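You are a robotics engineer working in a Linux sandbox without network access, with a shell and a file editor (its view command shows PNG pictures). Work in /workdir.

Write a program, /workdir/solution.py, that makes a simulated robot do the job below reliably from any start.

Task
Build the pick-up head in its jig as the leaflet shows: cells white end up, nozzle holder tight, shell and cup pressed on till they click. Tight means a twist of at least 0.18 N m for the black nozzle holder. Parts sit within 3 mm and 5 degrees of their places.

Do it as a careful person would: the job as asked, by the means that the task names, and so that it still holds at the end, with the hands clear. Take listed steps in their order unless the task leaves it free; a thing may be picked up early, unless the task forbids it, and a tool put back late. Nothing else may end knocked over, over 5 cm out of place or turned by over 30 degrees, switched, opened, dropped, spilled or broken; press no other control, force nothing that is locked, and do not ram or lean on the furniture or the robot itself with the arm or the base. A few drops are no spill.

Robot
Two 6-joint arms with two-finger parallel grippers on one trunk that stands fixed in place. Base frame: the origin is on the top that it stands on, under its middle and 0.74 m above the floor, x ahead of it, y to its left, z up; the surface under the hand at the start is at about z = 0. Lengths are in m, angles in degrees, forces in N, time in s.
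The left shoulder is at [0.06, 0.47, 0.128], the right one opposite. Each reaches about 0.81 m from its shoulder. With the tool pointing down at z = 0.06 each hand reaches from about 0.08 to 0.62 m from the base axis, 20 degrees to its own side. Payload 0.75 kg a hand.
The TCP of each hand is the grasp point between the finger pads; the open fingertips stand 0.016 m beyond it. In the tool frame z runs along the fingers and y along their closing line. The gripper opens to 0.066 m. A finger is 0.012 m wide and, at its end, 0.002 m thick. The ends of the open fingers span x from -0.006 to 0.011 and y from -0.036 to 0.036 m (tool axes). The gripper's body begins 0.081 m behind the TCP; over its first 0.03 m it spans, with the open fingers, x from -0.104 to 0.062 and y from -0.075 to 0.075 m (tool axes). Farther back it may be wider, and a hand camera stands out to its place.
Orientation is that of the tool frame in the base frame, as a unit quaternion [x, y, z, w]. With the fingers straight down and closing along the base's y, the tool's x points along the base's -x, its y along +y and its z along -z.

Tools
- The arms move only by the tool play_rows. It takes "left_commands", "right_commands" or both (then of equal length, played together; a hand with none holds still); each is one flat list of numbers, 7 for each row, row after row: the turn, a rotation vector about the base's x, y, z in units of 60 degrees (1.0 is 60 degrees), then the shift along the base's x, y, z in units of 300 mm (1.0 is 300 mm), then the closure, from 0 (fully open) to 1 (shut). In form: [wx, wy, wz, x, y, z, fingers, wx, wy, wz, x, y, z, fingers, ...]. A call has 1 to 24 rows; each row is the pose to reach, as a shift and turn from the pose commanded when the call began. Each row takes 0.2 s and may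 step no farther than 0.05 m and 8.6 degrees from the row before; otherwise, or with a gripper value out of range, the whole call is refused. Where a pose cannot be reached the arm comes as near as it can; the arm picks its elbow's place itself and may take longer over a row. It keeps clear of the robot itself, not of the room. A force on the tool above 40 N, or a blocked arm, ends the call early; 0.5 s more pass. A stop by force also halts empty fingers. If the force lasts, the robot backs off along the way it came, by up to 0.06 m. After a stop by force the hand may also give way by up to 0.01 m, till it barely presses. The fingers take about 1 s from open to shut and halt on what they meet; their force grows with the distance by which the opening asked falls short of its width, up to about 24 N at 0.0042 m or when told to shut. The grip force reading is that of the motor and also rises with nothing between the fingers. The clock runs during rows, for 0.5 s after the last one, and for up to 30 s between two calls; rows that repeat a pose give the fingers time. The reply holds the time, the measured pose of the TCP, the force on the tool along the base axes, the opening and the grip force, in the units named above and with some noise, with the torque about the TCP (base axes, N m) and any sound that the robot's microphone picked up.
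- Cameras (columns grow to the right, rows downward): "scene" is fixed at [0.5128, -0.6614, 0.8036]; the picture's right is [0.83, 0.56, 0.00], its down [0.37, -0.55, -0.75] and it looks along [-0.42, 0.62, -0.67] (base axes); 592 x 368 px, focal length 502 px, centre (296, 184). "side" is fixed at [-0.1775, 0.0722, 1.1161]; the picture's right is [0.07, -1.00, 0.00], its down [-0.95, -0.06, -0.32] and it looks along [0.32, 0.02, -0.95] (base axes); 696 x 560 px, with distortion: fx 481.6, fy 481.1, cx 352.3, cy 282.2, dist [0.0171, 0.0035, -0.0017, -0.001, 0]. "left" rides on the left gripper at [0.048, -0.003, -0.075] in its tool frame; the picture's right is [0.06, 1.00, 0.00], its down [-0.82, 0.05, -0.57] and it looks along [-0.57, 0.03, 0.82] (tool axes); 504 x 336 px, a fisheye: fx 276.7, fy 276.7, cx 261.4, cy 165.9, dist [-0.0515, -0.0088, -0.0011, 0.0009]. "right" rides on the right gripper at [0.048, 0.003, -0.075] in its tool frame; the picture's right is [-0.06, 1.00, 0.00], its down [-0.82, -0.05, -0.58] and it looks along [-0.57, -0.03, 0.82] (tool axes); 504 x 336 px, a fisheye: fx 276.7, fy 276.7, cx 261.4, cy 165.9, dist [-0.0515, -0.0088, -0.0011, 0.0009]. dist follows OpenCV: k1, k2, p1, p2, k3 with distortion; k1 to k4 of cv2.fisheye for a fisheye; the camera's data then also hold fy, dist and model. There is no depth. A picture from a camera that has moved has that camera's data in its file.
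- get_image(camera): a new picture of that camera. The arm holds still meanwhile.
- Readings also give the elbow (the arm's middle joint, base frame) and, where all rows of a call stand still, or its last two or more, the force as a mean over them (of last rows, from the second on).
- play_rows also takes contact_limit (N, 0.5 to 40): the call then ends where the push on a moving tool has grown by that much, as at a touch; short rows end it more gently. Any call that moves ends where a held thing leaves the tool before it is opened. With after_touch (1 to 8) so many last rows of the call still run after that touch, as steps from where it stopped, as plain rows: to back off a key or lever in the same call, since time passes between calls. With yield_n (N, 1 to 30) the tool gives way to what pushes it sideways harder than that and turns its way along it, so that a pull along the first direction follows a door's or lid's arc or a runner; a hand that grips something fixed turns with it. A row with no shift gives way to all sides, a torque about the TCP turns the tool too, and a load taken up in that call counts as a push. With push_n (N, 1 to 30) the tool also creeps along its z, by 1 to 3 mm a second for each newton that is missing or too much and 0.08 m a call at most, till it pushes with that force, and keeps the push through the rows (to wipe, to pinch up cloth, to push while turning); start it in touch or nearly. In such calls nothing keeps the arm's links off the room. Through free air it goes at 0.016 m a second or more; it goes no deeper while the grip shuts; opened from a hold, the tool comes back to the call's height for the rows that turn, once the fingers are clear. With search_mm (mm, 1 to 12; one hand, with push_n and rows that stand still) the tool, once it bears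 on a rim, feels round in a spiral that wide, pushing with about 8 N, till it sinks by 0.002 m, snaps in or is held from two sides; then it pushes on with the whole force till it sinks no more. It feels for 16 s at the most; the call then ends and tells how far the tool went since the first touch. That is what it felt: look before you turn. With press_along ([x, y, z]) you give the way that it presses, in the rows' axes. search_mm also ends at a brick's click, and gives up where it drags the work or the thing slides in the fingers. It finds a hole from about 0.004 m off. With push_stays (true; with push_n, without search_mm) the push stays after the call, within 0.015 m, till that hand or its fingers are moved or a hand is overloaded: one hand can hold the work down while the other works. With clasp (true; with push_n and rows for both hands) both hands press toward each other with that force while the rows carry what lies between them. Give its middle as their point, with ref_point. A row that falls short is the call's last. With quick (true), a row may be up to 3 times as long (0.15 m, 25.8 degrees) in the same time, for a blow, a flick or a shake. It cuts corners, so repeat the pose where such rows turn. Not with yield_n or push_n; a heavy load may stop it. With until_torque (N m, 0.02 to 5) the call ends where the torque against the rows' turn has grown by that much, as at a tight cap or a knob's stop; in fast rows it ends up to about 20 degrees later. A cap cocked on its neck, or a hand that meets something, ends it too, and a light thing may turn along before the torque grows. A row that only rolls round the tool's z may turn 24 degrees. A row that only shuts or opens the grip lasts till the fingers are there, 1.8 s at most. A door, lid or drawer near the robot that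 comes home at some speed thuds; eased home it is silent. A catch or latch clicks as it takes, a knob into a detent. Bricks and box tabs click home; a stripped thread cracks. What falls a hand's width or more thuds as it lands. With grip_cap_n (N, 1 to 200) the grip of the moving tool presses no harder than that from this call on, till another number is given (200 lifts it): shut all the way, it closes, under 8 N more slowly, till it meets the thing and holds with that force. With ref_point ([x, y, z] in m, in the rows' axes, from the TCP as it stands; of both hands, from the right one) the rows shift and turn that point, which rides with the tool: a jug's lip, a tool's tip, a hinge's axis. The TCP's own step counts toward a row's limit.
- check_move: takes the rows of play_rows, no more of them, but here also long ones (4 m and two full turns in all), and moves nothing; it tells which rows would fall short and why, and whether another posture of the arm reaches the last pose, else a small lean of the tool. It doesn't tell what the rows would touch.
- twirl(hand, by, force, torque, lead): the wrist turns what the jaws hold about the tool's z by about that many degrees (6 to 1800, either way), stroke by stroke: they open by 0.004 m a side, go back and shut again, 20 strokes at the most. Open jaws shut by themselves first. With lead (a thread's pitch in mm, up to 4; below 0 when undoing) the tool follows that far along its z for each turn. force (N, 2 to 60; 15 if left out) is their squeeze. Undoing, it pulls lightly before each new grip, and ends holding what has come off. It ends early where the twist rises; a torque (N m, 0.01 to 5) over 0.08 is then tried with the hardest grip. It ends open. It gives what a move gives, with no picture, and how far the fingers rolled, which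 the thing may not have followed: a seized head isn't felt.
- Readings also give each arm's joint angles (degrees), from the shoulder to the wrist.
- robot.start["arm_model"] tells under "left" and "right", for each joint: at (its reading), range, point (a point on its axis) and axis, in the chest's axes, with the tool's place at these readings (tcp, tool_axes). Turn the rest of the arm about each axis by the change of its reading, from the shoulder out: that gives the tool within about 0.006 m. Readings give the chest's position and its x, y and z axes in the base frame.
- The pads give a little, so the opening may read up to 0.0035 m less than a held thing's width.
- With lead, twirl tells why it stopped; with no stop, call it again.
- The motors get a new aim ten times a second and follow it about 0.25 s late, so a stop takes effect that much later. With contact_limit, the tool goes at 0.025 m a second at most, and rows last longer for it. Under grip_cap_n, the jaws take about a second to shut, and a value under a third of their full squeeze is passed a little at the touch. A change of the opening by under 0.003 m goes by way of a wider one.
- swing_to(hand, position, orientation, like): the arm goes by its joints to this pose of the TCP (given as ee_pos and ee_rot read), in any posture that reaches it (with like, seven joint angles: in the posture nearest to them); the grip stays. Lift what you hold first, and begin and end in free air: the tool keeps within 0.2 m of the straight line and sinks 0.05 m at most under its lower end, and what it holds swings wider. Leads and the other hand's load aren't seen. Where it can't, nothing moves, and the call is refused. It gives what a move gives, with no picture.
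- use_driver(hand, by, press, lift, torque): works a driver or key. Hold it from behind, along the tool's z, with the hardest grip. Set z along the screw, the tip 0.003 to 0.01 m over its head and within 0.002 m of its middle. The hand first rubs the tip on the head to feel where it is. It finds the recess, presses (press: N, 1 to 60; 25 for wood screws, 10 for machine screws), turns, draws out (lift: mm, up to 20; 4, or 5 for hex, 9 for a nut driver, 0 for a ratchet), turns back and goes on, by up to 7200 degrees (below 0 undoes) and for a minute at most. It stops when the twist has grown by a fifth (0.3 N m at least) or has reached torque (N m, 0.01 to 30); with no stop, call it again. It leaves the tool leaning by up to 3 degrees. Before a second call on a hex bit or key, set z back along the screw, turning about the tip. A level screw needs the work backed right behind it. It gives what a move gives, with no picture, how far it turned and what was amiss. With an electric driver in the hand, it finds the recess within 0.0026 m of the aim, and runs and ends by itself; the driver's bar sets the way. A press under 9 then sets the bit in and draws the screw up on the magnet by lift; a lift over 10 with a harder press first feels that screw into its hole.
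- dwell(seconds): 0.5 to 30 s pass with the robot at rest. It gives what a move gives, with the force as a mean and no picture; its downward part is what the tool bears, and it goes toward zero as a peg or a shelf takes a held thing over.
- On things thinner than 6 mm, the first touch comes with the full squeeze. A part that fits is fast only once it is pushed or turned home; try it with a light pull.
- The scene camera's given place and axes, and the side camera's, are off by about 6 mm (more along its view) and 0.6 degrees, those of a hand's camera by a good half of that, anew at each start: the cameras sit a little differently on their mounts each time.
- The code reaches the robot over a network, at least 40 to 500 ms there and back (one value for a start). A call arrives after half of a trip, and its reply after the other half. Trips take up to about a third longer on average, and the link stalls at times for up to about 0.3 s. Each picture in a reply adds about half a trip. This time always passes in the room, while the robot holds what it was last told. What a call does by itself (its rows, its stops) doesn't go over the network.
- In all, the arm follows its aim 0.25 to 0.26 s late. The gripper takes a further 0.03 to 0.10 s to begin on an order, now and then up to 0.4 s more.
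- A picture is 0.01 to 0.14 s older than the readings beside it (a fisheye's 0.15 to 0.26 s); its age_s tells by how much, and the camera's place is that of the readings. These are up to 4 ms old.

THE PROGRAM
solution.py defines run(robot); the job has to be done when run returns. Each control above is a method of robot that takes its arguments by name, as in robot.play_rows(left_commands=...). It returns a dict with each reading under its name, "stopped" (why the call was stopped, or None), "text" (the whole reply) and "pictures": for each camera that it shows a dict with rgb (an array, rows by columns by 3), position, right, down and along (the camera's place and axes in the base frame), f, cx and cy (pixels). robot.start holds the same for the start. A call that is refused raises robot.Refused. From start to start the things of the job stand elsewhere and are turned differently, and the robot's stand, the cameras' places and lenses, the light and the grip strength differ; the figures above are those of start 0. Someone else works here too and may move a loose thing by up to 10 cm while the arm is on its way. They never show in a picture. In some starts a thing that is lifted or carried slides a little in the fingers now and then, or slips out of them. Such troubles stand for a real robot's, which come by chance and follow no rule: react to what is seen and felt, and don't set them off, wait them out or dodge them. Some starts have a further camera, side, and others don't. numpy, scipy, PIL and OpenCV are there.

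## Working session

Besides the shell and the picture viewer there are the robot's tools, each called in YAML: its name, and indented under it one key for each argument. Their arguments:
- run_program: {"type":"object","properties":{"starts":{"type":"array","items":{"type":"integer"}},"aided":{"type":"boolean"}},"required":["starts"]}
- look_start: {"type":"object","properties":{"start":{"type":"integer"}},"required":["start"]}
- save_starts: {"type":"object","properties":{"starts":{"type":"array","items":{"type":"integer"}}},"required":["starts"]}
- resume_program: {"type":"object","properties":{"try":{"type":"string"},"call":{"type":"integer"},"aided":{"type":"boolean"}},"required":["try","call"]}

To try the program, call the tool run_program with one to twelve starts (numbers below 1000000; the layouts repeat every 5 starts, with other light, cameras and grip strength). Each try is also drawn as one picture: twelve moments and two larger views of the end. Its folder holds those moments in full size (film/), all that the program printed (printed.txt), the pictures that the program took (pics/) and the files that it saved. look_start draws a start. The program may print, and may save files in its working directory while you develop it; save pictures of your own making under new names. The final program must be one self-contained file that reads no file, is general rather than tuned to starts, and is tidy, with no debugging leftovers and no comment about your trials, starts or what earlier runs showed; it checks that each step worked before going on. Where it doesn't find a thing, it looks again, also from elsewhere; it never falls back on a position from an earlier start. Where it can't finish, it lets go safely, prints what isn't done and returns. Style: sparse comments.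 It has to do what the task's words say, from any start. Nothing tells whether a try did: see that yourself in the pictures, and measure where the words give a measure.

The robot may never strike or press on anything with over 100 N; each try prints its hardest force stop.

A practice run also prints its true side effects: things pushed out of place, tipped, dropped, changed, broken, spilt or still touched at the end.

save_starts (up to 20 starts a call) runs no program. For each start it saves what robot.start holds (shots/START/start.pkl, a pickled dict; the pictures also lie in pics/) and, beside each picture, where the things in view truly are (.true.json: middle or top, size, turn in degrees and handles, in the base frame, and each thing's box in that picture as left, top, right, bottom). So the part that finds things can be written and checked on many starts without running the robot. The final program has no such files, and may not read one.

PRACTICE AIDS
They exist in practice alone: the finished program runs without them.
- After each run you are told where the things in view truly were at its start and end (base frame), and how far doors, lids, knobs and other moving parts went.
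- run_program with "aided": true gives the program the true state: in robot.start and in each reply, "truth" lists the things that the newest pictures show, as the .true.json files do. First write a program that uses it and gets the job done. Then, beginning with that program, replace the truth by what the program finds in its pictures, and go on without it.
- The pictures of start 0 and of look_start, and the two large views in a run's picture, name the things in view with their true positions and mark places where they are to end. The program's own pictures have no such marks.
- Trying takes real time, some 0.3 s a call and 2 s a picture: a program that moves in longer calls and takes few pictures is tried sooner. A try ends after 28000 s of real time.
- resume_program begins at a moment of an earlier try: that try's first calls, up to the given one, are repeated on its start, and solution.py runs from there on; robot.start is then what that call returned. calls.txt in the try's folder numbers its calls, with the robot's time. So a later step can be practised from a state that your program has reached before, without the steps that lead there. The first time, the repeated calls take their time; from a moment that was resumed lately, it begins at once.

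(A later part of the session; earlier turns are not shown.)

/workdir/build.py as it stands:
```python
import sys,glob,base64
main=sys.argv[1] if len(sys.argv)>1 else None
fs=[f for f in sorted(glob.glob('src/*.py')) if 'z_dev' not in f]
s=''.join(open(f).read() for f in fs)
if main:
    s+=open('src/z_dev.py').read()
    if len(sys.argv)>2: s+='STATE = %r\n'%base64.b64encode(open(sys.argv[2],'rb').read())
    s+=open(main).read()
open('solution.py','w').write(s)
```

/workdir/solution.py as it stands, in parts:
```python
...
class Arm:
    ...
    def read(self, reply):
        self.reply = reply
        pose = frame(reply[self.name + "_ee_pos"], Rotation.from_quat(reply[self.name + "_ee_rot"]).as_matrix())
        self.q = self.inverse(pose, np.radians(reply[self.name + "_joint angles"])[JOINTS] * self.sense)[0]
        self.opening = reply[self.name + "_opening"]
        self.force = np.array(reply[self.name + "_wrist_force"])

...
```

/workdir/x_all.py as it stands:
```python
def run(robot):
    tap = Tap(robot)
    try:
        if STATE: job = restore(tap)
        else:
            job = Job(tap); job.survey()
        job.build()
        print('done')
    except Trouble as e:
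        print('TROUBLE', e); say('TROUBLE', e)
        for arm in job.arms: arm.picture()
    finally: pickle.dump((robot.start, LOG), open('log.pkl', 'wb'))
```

```bash
cd /workdir && sed -n 1,270p src/h_job.py
```

```text
# Width between the pads, opening to come with, TCP height on the part and its axis ahead of the TCP, how far off that
# it may be held, lift to clear, and the opening and the height at which the fingertips can push it down.
Grip = namedtuple("Grip", "width opening height ahead play lift straddle top")
GRIPS = {"cell": Grip(0.014, 0.03, 0.043, 0.0025, 0.004, 0.032, 0.002, 0.0492),
         "pump": Grip(0.0155, 0.031, 0.046, 0.002, 0.003, 0.032, 0.008, 0.046),
         "shell": Grip(0.046, 0.064, 0.046, 0.0025, 0.012, 0.045, 0.032, 0.0561),
         "filter": Grip(0.014, 0.03, 0.029, 0.004, 0.002, 0.025, 0.002, 0.024),
         "seal ring": Grip(0.0045, 0.066, 0.0025, 0.005, 0, 0.025, 0.027, 0.005),
         "nozzle holder": Grip(0.032, 0.054, 0.024, 0.0, 0.004, 0.05, 0.022, 0.022),
         "cup": Grip(0.0147, 0.034, 0.019, 0.004, 0.002, 0.025, 0.011, 0.018)}
# The body that takes a part, the part's place in it, how far it goes in from the mouth, and how far the hand goes with it.
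Seat = namedtuple("Seat", "base place depth lead_in")
RING_WALL = 0.0152
THREAD = 0.0055
TIGHT = 0.235
RELAY = 7.0
PECKS = np.array([[0, 0], [0, 0], [0, 0], [0.8, 0], [-0.8, 0], [0, 0.8], [0, -0.8], [0, 0],
                  [1.1, 1.1], [-1.1, -1.1], [1.1, -1.1], [-1.1, 1.1], [2, 0], [-2, 0], [0, 2], [0, -2]]) * MM


def seat_in(base, x, y, z, depth, lead_in):
    return Seat(base, frame(np.array([x, y, z]) * MM), depth * MM, lead_in * MM)


def hold_on(part, lean, aside):
    """The hand's pose in a part's own axes. The ring would squash, so it is pinched by the top of its wall."""
    grip = GRIPS[part.kind]
    point = np.array([grip.ahead, 0, 0])
    if part.kind == "seal ring":
        sunk = min(0.012, (part.height - grip.height) / (abs(np.sin(lean)) + 1e-9))
        point += [np.sign(lean) * (sunk / 2 - 0.006), RING_WALL, TIP + sunk / 2 * abs(np.tan(lean))]
    return frame([aside, 0, grip.height], rot([0, lean, 0]) @ DOWN) @ frame(-point)


class Job(Bench):
    def __init__(self, robot):
        super().__init__(robot)
        plate, shell = self.plate, self.shell
        seats = [seat_in(plate, 9.6, 9.5, 6, 13.2, 8), seat_in(plate, 9.6, -9.5, 6, 13.2, 8), seat_in(plate, -9.4, 0, 6.2, 13, 7),
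                 seat_in(plate, 0, 0, 12.2, 7, 6), seat_in(shell, 0, 0, 56, 14, 8), seat_in(shell, 0, 0, 56.1, 14, 3),
                 seat_in(shell, 0, 0, 61, 9, 5), seat_in(self.holder, 0, 0, 44.2, 6.8, 6)]
        self.seats, self.to_do = dict(zip(self.parts, seats)), list(self.parts)

    def home(self, part):
        return self.seats[part].base.pose @ self.seats[part].place

    def entry(self, part):
        """A part's pose in its seat when the hand lets it go."""
        return raised(self.home(part), self.seats[part].depth - self.seats[part].lead_in)

    def awkwardness(self, arm, pose, lift, opening, part, haste=0.05):
        """The cost of having the hand at a pose and lift above it; infinite where the arm cannot."""
        low = arm.joints_for(pose)
        high = None if low is None else arm.joints_for(raised(pose, lift), low)
        if high is None or any(elbow_out(q) > 0 or leave(arm, q, opening) < arm.caution for q in (low, high)):
            return np.inf
        near = [b for b in self.others(part) if part is not self.ring or b not in (self.rest, self.shell, self.filter)]
        strain = (low[5] / (130 * DEG)) ** 4 + (low[3] / (60 * DEG)) ** 2 + max(0, 1.2 - high[2] / (40 * DEG)) * 3
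        crowding = max(self.room.crowding(arm, low, opening, near), self.room.crowding(arm, high, opening))
        return 3 * crowding + 0.3 * strain + haste * abs(low[5] - arm.q[5])

    def turns(self, part):
        return ALL_ROUND[::2 if part.kind in ROUND else 18]

    def best_turn(self, arm, part, held, goal):
        """The cost and the best turn about the vertical for a part, held so, at a goal."""
        grip = GRIPS[part.kind]
        return min((self.awkwardness(arm, goal @ standing(0, 0, turn) @ inv(held), grip.lift, grip.width + 0.008, part)
                    + 3 * (part is self.shell and turn != 0), turn) for turn in self.turns(part))

    def plan_grasp(self, arm, part):
        """The cost of taking a part to its seat, or to the other arm, and the hand's pose for it in the part's own axes."""
        grip, best = GRIPS[part.kind], (np.inf, None)
        ways = [(lean, 0) for lean in (0, 12, 20, 28, 36)] + [(lean, grip.play) for lean in (28, 36, 44)]
        for lean, aside in [(0, 0)] + [(s * lean * DEG, s * aside) for lean, aside in ways[1:] for s in (1, -1)]:
            cost = (lean / (22 * DEG)) ** 2 + 0.3 * (lean != 0) + 0.5 * (aside != 0)
            hold, onward = hold_on(part, lean, aside), None
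            for turn in self.turns(part) if cost < best[0] else []:
                T = standing(0, 0, turn) @ hold
                total = cost + self.awkwardness(arm, part.pose @ T, grip.lift, grip.opening, part)
                if total < best[0]:
                    if onward is None or part.kind not in ROUND:
                        onward = min(self.best_turn(arm, part, inv(T), self.entry(part))[0], RELAY)
                    best = min(best, (total + onward, T), key=lambda c: c[0])
        return best

    def take_hold(self, arm, part):
        """Enters a part as held: the pads have centred it and set it parallel to themselves."""
        held = inv(arm.pose) @ part.pose
        pivot = apply(held, UP * GRIPS[part.kind].height)
        if part.kind in ROUND:
            axis = held[:3, 2]
            turn = np.cross(axis, unit(axis * [1, 0, 1]))
        else:
            face = held[:3, abs(held[1, :2]).argmax()]
            turn = np.cross(face * np.sign(face[1]), [0, 1, 0])
        aside = RING_WALL * (part is self.ring) - pivot[1]
        self.map.put(part, frame([0, aside, 0]) @ swung(held, pivot, turn), np.zeros(6), holder=arm)
        self.map.loosen(part, 0.6 if part is self.ring else 1.0, 0.25)
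        arm.load, part.taken = part, True
        for group in self.groups:
            for body in [b for b, _ in group if not b.taken] if part in dict(group) else []:
                self.map.loosen(body, 1.5, 0.1)

    def holds(self, arm):
        return abs(arm.opening - GRIPS[arm.load.kind].width) < min(0.004, 0.6 * GRIPS[arm.load.kind].width)

    def check_load(self, arm):
        """Looks at what the hand holds, which may have slid or gone."""
        part = arm.load
        if not self.holds(arm):
            raise Trouble(f"the {part.kind} is not between the fingers")
        self.map.loosen(part, 0.15, 0.03)
        view = self.look(arm)
        for slide in (5, 10):
            if (view.match[part] or 0) < 0.45:
                self.map.loosen(part, slide, 0.3)
                view.match[part] = self.map.track(view, part)
                say('  slid?', view.match[part], part.place[:3, 3] / MM, part.place[:2, 2] / DEG)

    def fetch(self, part):
        """Takes a part up with the arm that suits it best, and gives that arm."""
        grip = GRIPS[part.kind]
        for _ in range(6):
            if part.place is None:
                self.seek(part)
            if part is self.shell:
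                self.square_up(part)
            cost, hold, arm = min((self.plan_grasp(arm, part) + (arm,) for arm in self.arms), key=lambda p: p[0])
            if cost == np.inf:
                raise Trouble(f"the {part.kind} is out of reach")
            say('pick', part.kind, arm.name, round(cost, 2), 'lean', np.arccos(-hold[2, 2]) / DEG, 'yaw', heading(part.pose @ hold) / DEG + 180)
            self.engage(arm)
            arm.closure = 1 - grip.opening / FULL_OPENING
            planned = part.pose
            self.travel(arm, raised(part.pose @ hold, grip.lift + 0.01), stay_up=True)
            view = self.look(arm)
            if (view.match.get(part) or 0) < 0.45:
                self.map.forget(part)
                self.spot(view, part)
                continue
            if np.linalg.norm(gap(part.pose, planned)[:3]) > 0.012:
                continue
            self.travel(arm, raised(part.pose @ hold, grip.lift))
            if not self.sees(arm, part):
                continue
            if part is self.ring:
                self.widen_gap(arm, hold)
            arm.sink(raised(part.pose @ hold, 0.01), 1.5 * MM)
            if not self.sees(arm, part):
                continue
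            arm.sink(raised(part.pose @ hold, 0.004), 0.8 * MM)
            arm.sink(part.pose @ hold, 0.8 * MM)
            arm.grip(0)
            # Fingers that shut too far on the ring have only the top of its round wall.
            for _ in range(2 * (part is self.ring)):
                if arm.opening < 0.0046:
                    say('  regrip', arm.opening)
                    arm.grip(0.012)
                    arm.sink(raised(arm.pose, -0.0015), 0.8 * MM)
                    arm.grip(0)
            self.take_hold(arm, part)
            say(' held', arm.opening, arm.reply[arm.name + '_grip_force'], part.place[:3, 3] / MM, part.place[:2, 2] / DEG)
            arm.glide(raised(arm.pose, grip.lift), 0.004)
            self.check_load(arm)
            return arm
        raise Trouble(f"the {part.kind} could not be picked up")

    def widen_gap(self, arm, hold):
        """Pushes the ring against the pin of its rest, so that a finger fits in at the other side."""
        ring = self.ring
        if ring.pose[2, 3] > 0.006:
            arm.sink(ring.pose @ hold @ frame([0, 0.0045, 0.003]), 2 * MM)
            arm.grip(0.043)
            ring.place = frame(-0.007 * arm.pose[:3, 1]) @ ring.place
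            self.map.loosen(ring, 2, 0.1)
            arm.glide(raised(arm.pose, 0.035), 0.008)
            self.look(arm)
        arm.closure = 1 - 0.012 / FULL_OPENING
        arm.glide(raised(ring.pose @ hold, 0.022), 0.008)
        self.look(arm)

    def square_up(self, part):
        """Counts a square part's turn from the side that is nearest to its seat's."""
        turn = heading(inv(self.home(part)) @ part.pose)
        part.place = part.pose = part.pose @ standing(0, 0, wrap(turn, np.pi / 2) - turn)

    def carry(self, arm, part, goal):
        """Brings a held part to a little above a goal, looking at both on the way down."""
        height = self.headroom(arm, goal() @ inv(part.place))
        self.travel(arm, raised(goal() @ inv(part.place), 0.01), stay_up=True)
        self.check_load(arm)
        for level in np.linspace(height, 0.022, int(height / 0.04) + 2)[1:]:
            arm.glide(raised(goal() @ inv(part.place), level), 0.008)
            self.check_load(arm)

    def lower(self, arm, part, goal, depth):
        """Lowers a held part on a goal and that far beyond, or till it meets something. Gives how far beyond it got."""
        arm.sink(raised(goal() @ inv(part.place), 0.012), 1.5 * MM)
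        self.check_load(arm)
        arm.sink(raised(goal() @ inv(part.place), 0.004), 0.9 * MM)
        free = arm.force[2]
        for _ in range(30):
            miss = gap(arm.pose @ part.place, goal())[:3]
            say('  step', miss / MM, arm.force, tail(arm.reply))
            if miss[2] < -depth or arm.force[2] > free + 3:
                break
            arm.shove(np.r_[-0.5 * miss[:2] * (miss[2] > -0.002), -0.0013, 0, 0, 0])
        return -miss[2]

    def set_down(self, arm):
        """Stands what a hand holds on a free spot of the table, if it can be, where both arms reach."""
        part, plans = arm.load, []
        spots = [np.array([x, y, 0]) for x in (0.15, 0.12, 0.09, 0.03, -0.02) for y in np.arange(-0.27, 0.28, 0.03)]
        spots.sort(key=lambda spot: np.linalg.norm(spot - [0.14, 0, 0]))
        for spot in spots:
            room = min(b.distance(spot + UP * 0.005) for b in self.others(part)) - part.radius
            if len(plans) < 8 and room > 0.022 and np.linalg.norm(spot) > 0.08:
                cost, turn = self.best_turn(arm, part, part.place, standing(*spot[:2], heading(self.home(part))))
                plans.append((cost + 0.05 / room + 0.2 * len(plans), standing(*spot[:2], heading(self.home(part)) + turn)))
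        cost, goal = min(plans, key=lambda p: p[0], default=(np.inf, None))
        say('set down', part.kind, cost, goal[:3, 3] / MM)
        if cost == np.inf:
            raise Trouble(f"there is no room to set the {part.kind} down")
        self.carry(arm, part, lambda: goal)
        self.lower(arm, part, lambda: goal, 0.005)
        pose = arm.pose @ part.place
        self.let_go(arm)
        rows = self.map.hand_rows(arm, arm.q, pose[:3, 3]) * np.array([1, 1, 0, 0, 0, 1])[:, None]
        self.map.put(part, standing(*pose[:2, 3], heading(pose)), spread(2, 0.1, 0.1, 2), rows)
        self.back_off(arm, GRIPS[part.kind].lift)

    def insert(self, arm, part, turn):
        """Feels a held part into the mouth of its seat; where it meets the rim, lifts it and tries again."""
        seat = self.seats[part]

        def mouth(aside=(0, 0)):
            return frame([*aside, seat.depth]) @ self.home(part) @ standing(0, 0, turn)

        self.carry(arm, part, mouth)
        arm.heard = []
        for aside in PECKS:
            depth = self.lower(arm, part, lambda: mouth(aside), seat.lead_in)
            if part is self.shell and depth < 0.004 and not arm.clicked:
                arm.feel(0.003, 12)
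                depth = -gap(arm.pose @ part.place, mouth())[2]
            if depth > min(0.5 * seat.lead_in, 0.004) or arm.clicked or part in (self.ring, self.holder, self.cup):
                return
            self.map.loosen(part, 0.7, 0.1)
            arm.glide(raised(mouth() @ inv(part.place), 0.018), 0.008)
        raise Trouble(f"the {part.kind} does not go in")

    def press(self, arm, point, force):
        """Presses down, harder step by step, till something clicks or the force is reached."""
        for _ in range(int(force / 2)):
            if arm.clicked or arm.force[2] > force:
                break
            arm.lean_on(point, 3)
            say('  press', gap(arm.pose, frame(point))[:3] / MM, arm.force, tail(arm.reply))

    def let_go(self, arm):
        arm.relax()
        arm.grip(arm.opening + min(0.008, arm.opening))
        arm.load = None

    def back_off(self, arm, lift):
        arm.glide(raised(arm.pose, lift), 0.006)
        arm.grip(FULL_OPENING)
```

```bash
cd /workdir && sed -n 271,520p src/h_job.py
```

```text
    def enter_seated(self, part, pose, sigma):
        """Enters a part as being in its seat, turned as in this pose."""
        seat, turn = self.seats[part], heading(inv(self.home(part)) @ pose)
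        turn -= 0 if part.kind in ROUND else wrap(turn, np.pi / 2)
        self.map.put_on(part, seat.base, seat.place @ standing(0, 0, turn), sigma)
        part.seated = True

    def deliver(self, part):
        """Takes a part to its seat and lets it go there, or sets it down for a better hold."""
        arm = self.fetch(part)
        cost, turn = self.best_turn(arm, part, part.place, self.entry(part))
        say('insert', part.kind, round(cost, 2))
        if cost > RELAY * (1 + part.relays):
            part.relays += 1
            return self.set_down(arm)
        self.insert(arm, part, turn)
        if part in (self.shell, self.cup):
            self.press(arm, (arm.pose @ part.place)[:3, 3], 15)
        part.clicked, pose = arm.clicked, arm.pose @ part.place
        self.let_go(arm)
        self.enter_seated(part, pose, spread(0.4, 3, 0.7, 0.5))
        self.back_off(arm, GRIPS[part.kind].lift)

    def vantage(self, part, tried):
        """Brings a hand to where its camera looks at a part's place aslant, between the open fingers, from a new side."""
        spots = apply(self.home(part), np.outer(np.linspace(0.4, 1, 5), UP * part.height))
        front = [b for b in self.others(part) if b is not self.seats[part].base]
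        poses = [pointing_down(spots[-1] + UP * 0.045, yaw) @ frame([0.05, 0, 0]) for yaw in ALL_ROUND[::3]]
        plans = [(self.awkwardness(arm, pose, 0.01, FULL_OPENING, None, 0.5) + 3 * hidden((pose @ arm.mount)[:3, 3], spots, front).mean()
                  + sum(4 * max(0, 1 - abs(wrap(heading(pose) - yaw))) for yaw in tried) + 4 * self.parked(arm), arm, pose)
                 for arm in self.arms for pose in poses]
        _, arm, pose = min(plans, key=lambda p: p[0])
        tried.append(heading(pose))
        self.engage(arm)
        arm.closure = 0.0
        self.travel(arm, pose)
        return arm

    def inspect(self, part):
        """Looks how a part sits. Gives the nudge from its place, or None if it is not at its seat."""
        seat, tried = self.seats[part], []
        home = seat.place @ standing(0, 0, heading(inv(self.home(part)) @ part.pose))
        guesses = [(raised(home, h), spread(0.3, 1.0, 0.5, 0.5)) for h in np.arange(0, seat.depth + 0.002, 0.003)]
        if part is self.cup:
            guesses = [(home, spread(0.3, 0.3, 4, 0.5)), (raised(home, seat.depth), spread(1, 0.7, 5, 0.5))]
        if part is self.ring:
            guesses += [(nudged(home, np.r_[0, 0, 0.0095, rot(UP * a)[:, 0] * tilt * DEG]), spread(1, 0.7, 4, 0.5))
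                        for a in ALL_ROUND[::9] for tilt in (17, 31)]
            guesses += [(raised(home, seat.depth), spread(2.5, 0.5, 3, 0.5))]
        while len(tried) < 3:
            self.map.put_on(part, seat.base, home, spread(0.4, 3, 0.7, 0.5))
            arm = self.vantage(part, tried)
            self.map.forget(part)
            view = self.look(arm)
            found = self.map.choose(view, part, seat.base, guesses)
            cv2.imwrite(f'i{len(LOG):03d}.jpg', overlay(view, self.map.known))
            say(' result', found and gap(part.pose, seat.base.pose @ home) / U6, truth(part.kind.split()[-1]))
            if found:
                return gap(part.pose, seat.base.pose @ home)
        part.seated = part.clicked = False
        return None

    def push_down(self, part, force):
        """Presses a part into its seat with both fingertips, one of them on its high side."""
        straddle, top = GRIPS[part.kind][-2:]
        placed = inv(self.home(part)) @ part.pose
        rim = apply(placed, [rot(UP * a)[:, 0] * (straddle / 2 + 0.002) + UP * top for a in ALL_ROUND])
        crest = rim[(rim[:, 2] - np.hypot(*rim[:, :2].T)).argmax()]
        high, side = max(crest[2] - top, 0), heading(self.home(part)) + np.arctan2(crest[1], crest[0])
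        # Where the ring hangs on the neck's top, the backs of the fingers first ease it over the edge.
        overhang = np.hypot(*apply(placed, UP * top / 2)[:2]) + RING_WALL * (1 - placed[2, 2])
        if part is self.ring and high > 0.01 and overhang > 0.0019:
            straddle, top, high = 0.0165, self.seats[part].depth, max(high + top - self.seats[part].depth, 0)
        plans = []
        for arm in self.arms:
            for turn in np.radians([90, -90, 70, -70, 110, -110, 45, -45, 135, -135]):
                pose = pointing_down(apply(self.home(part), UP * top), side + turn) @ frame([-0.004, 0, -TIP])
                cost = self.awkwardness(arm, pose, 0.04, straddle, part)
                plans.append((cost + 2 * np.cos(turn) ** 2 + 2 * self.parked(arm), arm, inv(self.home(part)) @ pose))
        cost, arm, hold = min(plans, key=lambda p: p[0])
        say('push', part.kind, cost, arm.name, side / DEG, 'overhang', overhang, high)
        self.engage(arm)
        arm.closure, arm.heard = 1 - straddle / FULL_OPENING, []
        self.travel(arm, raised(self.home(part) @ hold, high + 0.025))
        self.look(arm)
        arm.sink(raised(self.home(part) @ hold, high + 0.005), 0.7 * MM)
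        free = arm.force[2]
        for _ in range(20):
            miss = gap(arm.pose, self.home(part) @ hold)[:3]
            say('  step', miss / MM, arm.force, tail(arm.reply))
            if miss[2] < 0.0015 * (part is self.ring) or arm.force[2] > free + 5 or arm.clicked:
                break
            arm.shove(np.r_[-0.5 * miss[:2], -0.0015, 0, 0, 0])
        if part is not self.ring:
            self.press(arm, apply(self.home(part), UP * top), force)
        arm.relax()
        arm.grip(straddle + 0.0035)
        part.clicked = part.clicked or arm.clicked
        self.back_off(arm, 0.02 + part.height - top + high + 0.02 * (part is self.ring))

    def settle(self, part):
        """Sees to it that a part that was let go sits in its place. False if it is not there."""
        # The cup can click on askew, so it always gets one more push after its click.
        level = part is not self.cup
        for force in (15, 18, 24, 30, 30, None):
            off = self.inspect(part)
            if off is None:
                return False
            fast = part.clicked or part not in (self.shell, self.cup) or force is None
            if off[2] < 0.0025 + THREAD * (part is self.holder) and np.hypot(*off[3:5]) < 4 * DEG and fast and (level or force is None):
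                return True
            if force:
                self.push_down(part, force)
                level = level or fast
        raise Trouble(f"the {part.kind} does not go home")

    def plan_strokes(self):
        """The arm, the hand's first pose in the holder's axes and the length of the strokes that turn it."""
        holder, plans = self.holder, []
        holds = [pointing_down(UP * 0.0225, -yaw) for yaw in ALL_ROUND[::3]]
        for arm in self.arms:
            costs = np.tile([self.awkwardness(arm, holder.pose @ hold, 0.035, 0.046, holder, 0) for hold in holds], 2)
            for span in (4, 8, 12):
                plans += [(costs[k:k + span + 2].max() - 0.04 * span + 0.1 * self.parked(arm), arm, hold, span * 15 * DEG)
                          for k, hold in enumerate(holds)]
        cost, arm, hold, stroke = min(plans, key=lambda p: p[0])
        say('strokes', cost, arm.name, stroke / DEG)
        if cost == np.inf:
            raise Trouble("the nozzle holder is out of reach")
        return arm, hold, stroke

    def centre_on(self, arm, part, hold):
        """Brings the open fingers down round a part."""
        for height, tolerance in ((0.012, 1.5 * MM), (0, 0.7 * MM)):
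            if not self.sees(arm, part):
                raise Trouble(f"the {part.kind} is not where it was")
            arm.sink(raised(part.pose @ hold, height), tolerance)
        arm.relax()

    def screw_down(self):
        """Runs the holder down its thread in slow strokes and tightens it."""
        holder = self.holder
        arm, hold, stroke = self.plan_strokes()
        self.engage(arm)
        arm.closure, arm.heard = 1 - 0.046 / FULL_OPENING, []
        self.travel(arm, raised(holder.pose @ hold, 0.035))
        arm.roll(3 * DEG)
        idle = arm.twist(10)
        self.centre_on(arm, holder, hold)
        first = arm.q[5]
        for _ in range(int(5 * 2 * np.pi / stroke) + 4):
            tight = self.stroke(arm, first - stroke, idle)
            arm.grip(0.046)
            if tight:
                return self.back_off(arm, 0.045)
            arm.roll(arm.q[5] - first)
            self.map.loosen(holder, 0.1, 0.5)
            self.look(arm)
            miss = gap(arm.pose, holder.pose @ hold)
            if np.hypot(*miss[:2]) > 1.3 * MM or abs(miss[2]) > 3 * MM:
                arm.glide(raised(holder.pose @ hold, 0.03), 0.008)
                self.centre_on(arm, holder, hold)
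        raise Trouble("the nozzle holder does not come tight")

    def stroke(self, arm, end, idle):
        """Turns the holder with a light grip till the wrist is at this angle. True if it has come tight."""
        arm.grip(0, 12)
        if abs(arm.opening - GRIPS[self.holder.kind].width) > 0.002:
            return False
        for turn in np.diff(np.linspace(end, arm.q[5], int((arm.q[5] - end) / (50 * DEG)) + 2)):
            free = arm.roll(turn, 2.7 * DEG, until_torque=0.09)
            say(' roll', arm.q[5] / DEG, gap(arm.pose, self.holder.pose)[:3] / MM, arm.force, arm.reply[arm.name + '_wrist_torque'][2], arm.opening, tail(arm.reply))
            if not free or arm.twist(3) - idle > 0.085:
                return self.tighten(arm, idle)
        return False

    def tighten(self, arm, idle):
        """Turns on in small steps till the twist is well over what is asked, pressing so that the shell stays on."""
        arm.grip(0)
        arm.lean_on(arm.pose[:3, 3], 9)
        for step in range(20):
            arm.roll(1.3 * DEG)
            twist = arm.twist(4) - idle
            if twist > TIGHT:
                twist = (twist + arm.twist(4) - idle) / 2
            say('  tighten', arm.q[5] / DEG, '%.3f' % twist, gap(arm.pose, self.holder.pose)[:3] / MM, arm.force, arm.heard)
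            if twist > TIGHT or twist < 0.05 and step > 3:
                break
        if arm.heard[-1:] == ["pop"]:
            self.press(arm, arm.pose[:3, 3], 20)
        arm.relax()
        return twist > TIGHT

    def fasten(self):
        """Screws the holder on and sees that it is down on the ring."""
        checkpoint(self, 'screw')
        self.screw_down()
        off = self.inspect(self.holder)
        if off is None or off[2] > 0.002:
            raise Trouble("the nozzle holder is not down on the ring")

    def recover(self):
        """Gets the hands empty and clear after something went wrong."""
        for arm in self.arms:
            arm.dwell()
            part = arm.load
            if part and not self.holds(arm):
                arm.load, pose = None, arm.pose @ part.place
                self.map.forget(part)
                if np.hypot(*gap(pose, self.home(part))[:2]) < 0.015:
                    self.enter_seated(part, pose, spread(0.4, 3, 0.7, 0.5))
            if arm.load:
                self.set_down(arm)
            elif not self.parked(arm):
                self.let_go(arm)
                self.back_off(arm, max(self.headroom(arm, arm.pose), 0.005))

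    def mount(self, part):
        """Brings a part to its place and makes sure of it, whatever goes wrong on the way."""
        shaken = False
        for _ in range(10):
            try:
                if shaken:
                    self.recover()
                    shaken = False
                if not part.seated:
                    self.deliver(part)
                if part.seated and self.settle(part):
                    if part is self.holder:
                        self.fasten()
                    return self.enter_seated(part, part.pose, spread(0.15, 0.2, 0.1, 0.3))
            except Trouble as trouble:
                print(f"Fitting the {part.kind}: {trouble}.")
                say('TROUBLE', trouble, 'call', len(LOG))
                shaken = True
        raise Trouble(f"the {part.kind} could not be fitted")

    def build(self):
        if self.plate.place is None:
            self.seek(self.plate)
        while self.to_do:
            checkpoint(self, str(8 - len(self.to_do)))
            self.mount(self.to_do[0])
            self.to_do.pop(0)
        for arm in self.arms:
            self.park(arm)
```

```bash
cd /workdir && cat show.sh ed.py && python3 build.py x_all.py && python3 -c "import ast;ast.parse(open('solution.py').read())"
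```

```text
#!/bin/bash
grep -v "sink\|look" runs/$1/say.txt | cut -c1-170 | sed 's/None |//g; s/  */ /g; s/\(\.[0-9][0-9]\)[0-9]\{4,\}/\1/g' | awk '/ step| roll/{l=$0;n++;next}{if(n){print l, "("n")"; n=0}; print}'
def sub(f,a,b,n=1):
    s=open(f).read(); assert s.count(a)>=1,(f,a); open(f,'w').write(s.replace(a,b) if n==0 else s.replace(a,b,n))
def between(f,a,b,new):
    s=open(f).read(); i=s.index(a); j=s.index(b,i) if b else len(s); open(f,'w').write(s[:i]+new+s[j:])
A,B,C,D,E,F,G,H,Z=['src/'+n+'.py' for n in 'a_geom b_shapes c_view d_arm e_map f_room g_job h_job z_dev'.split()]
```

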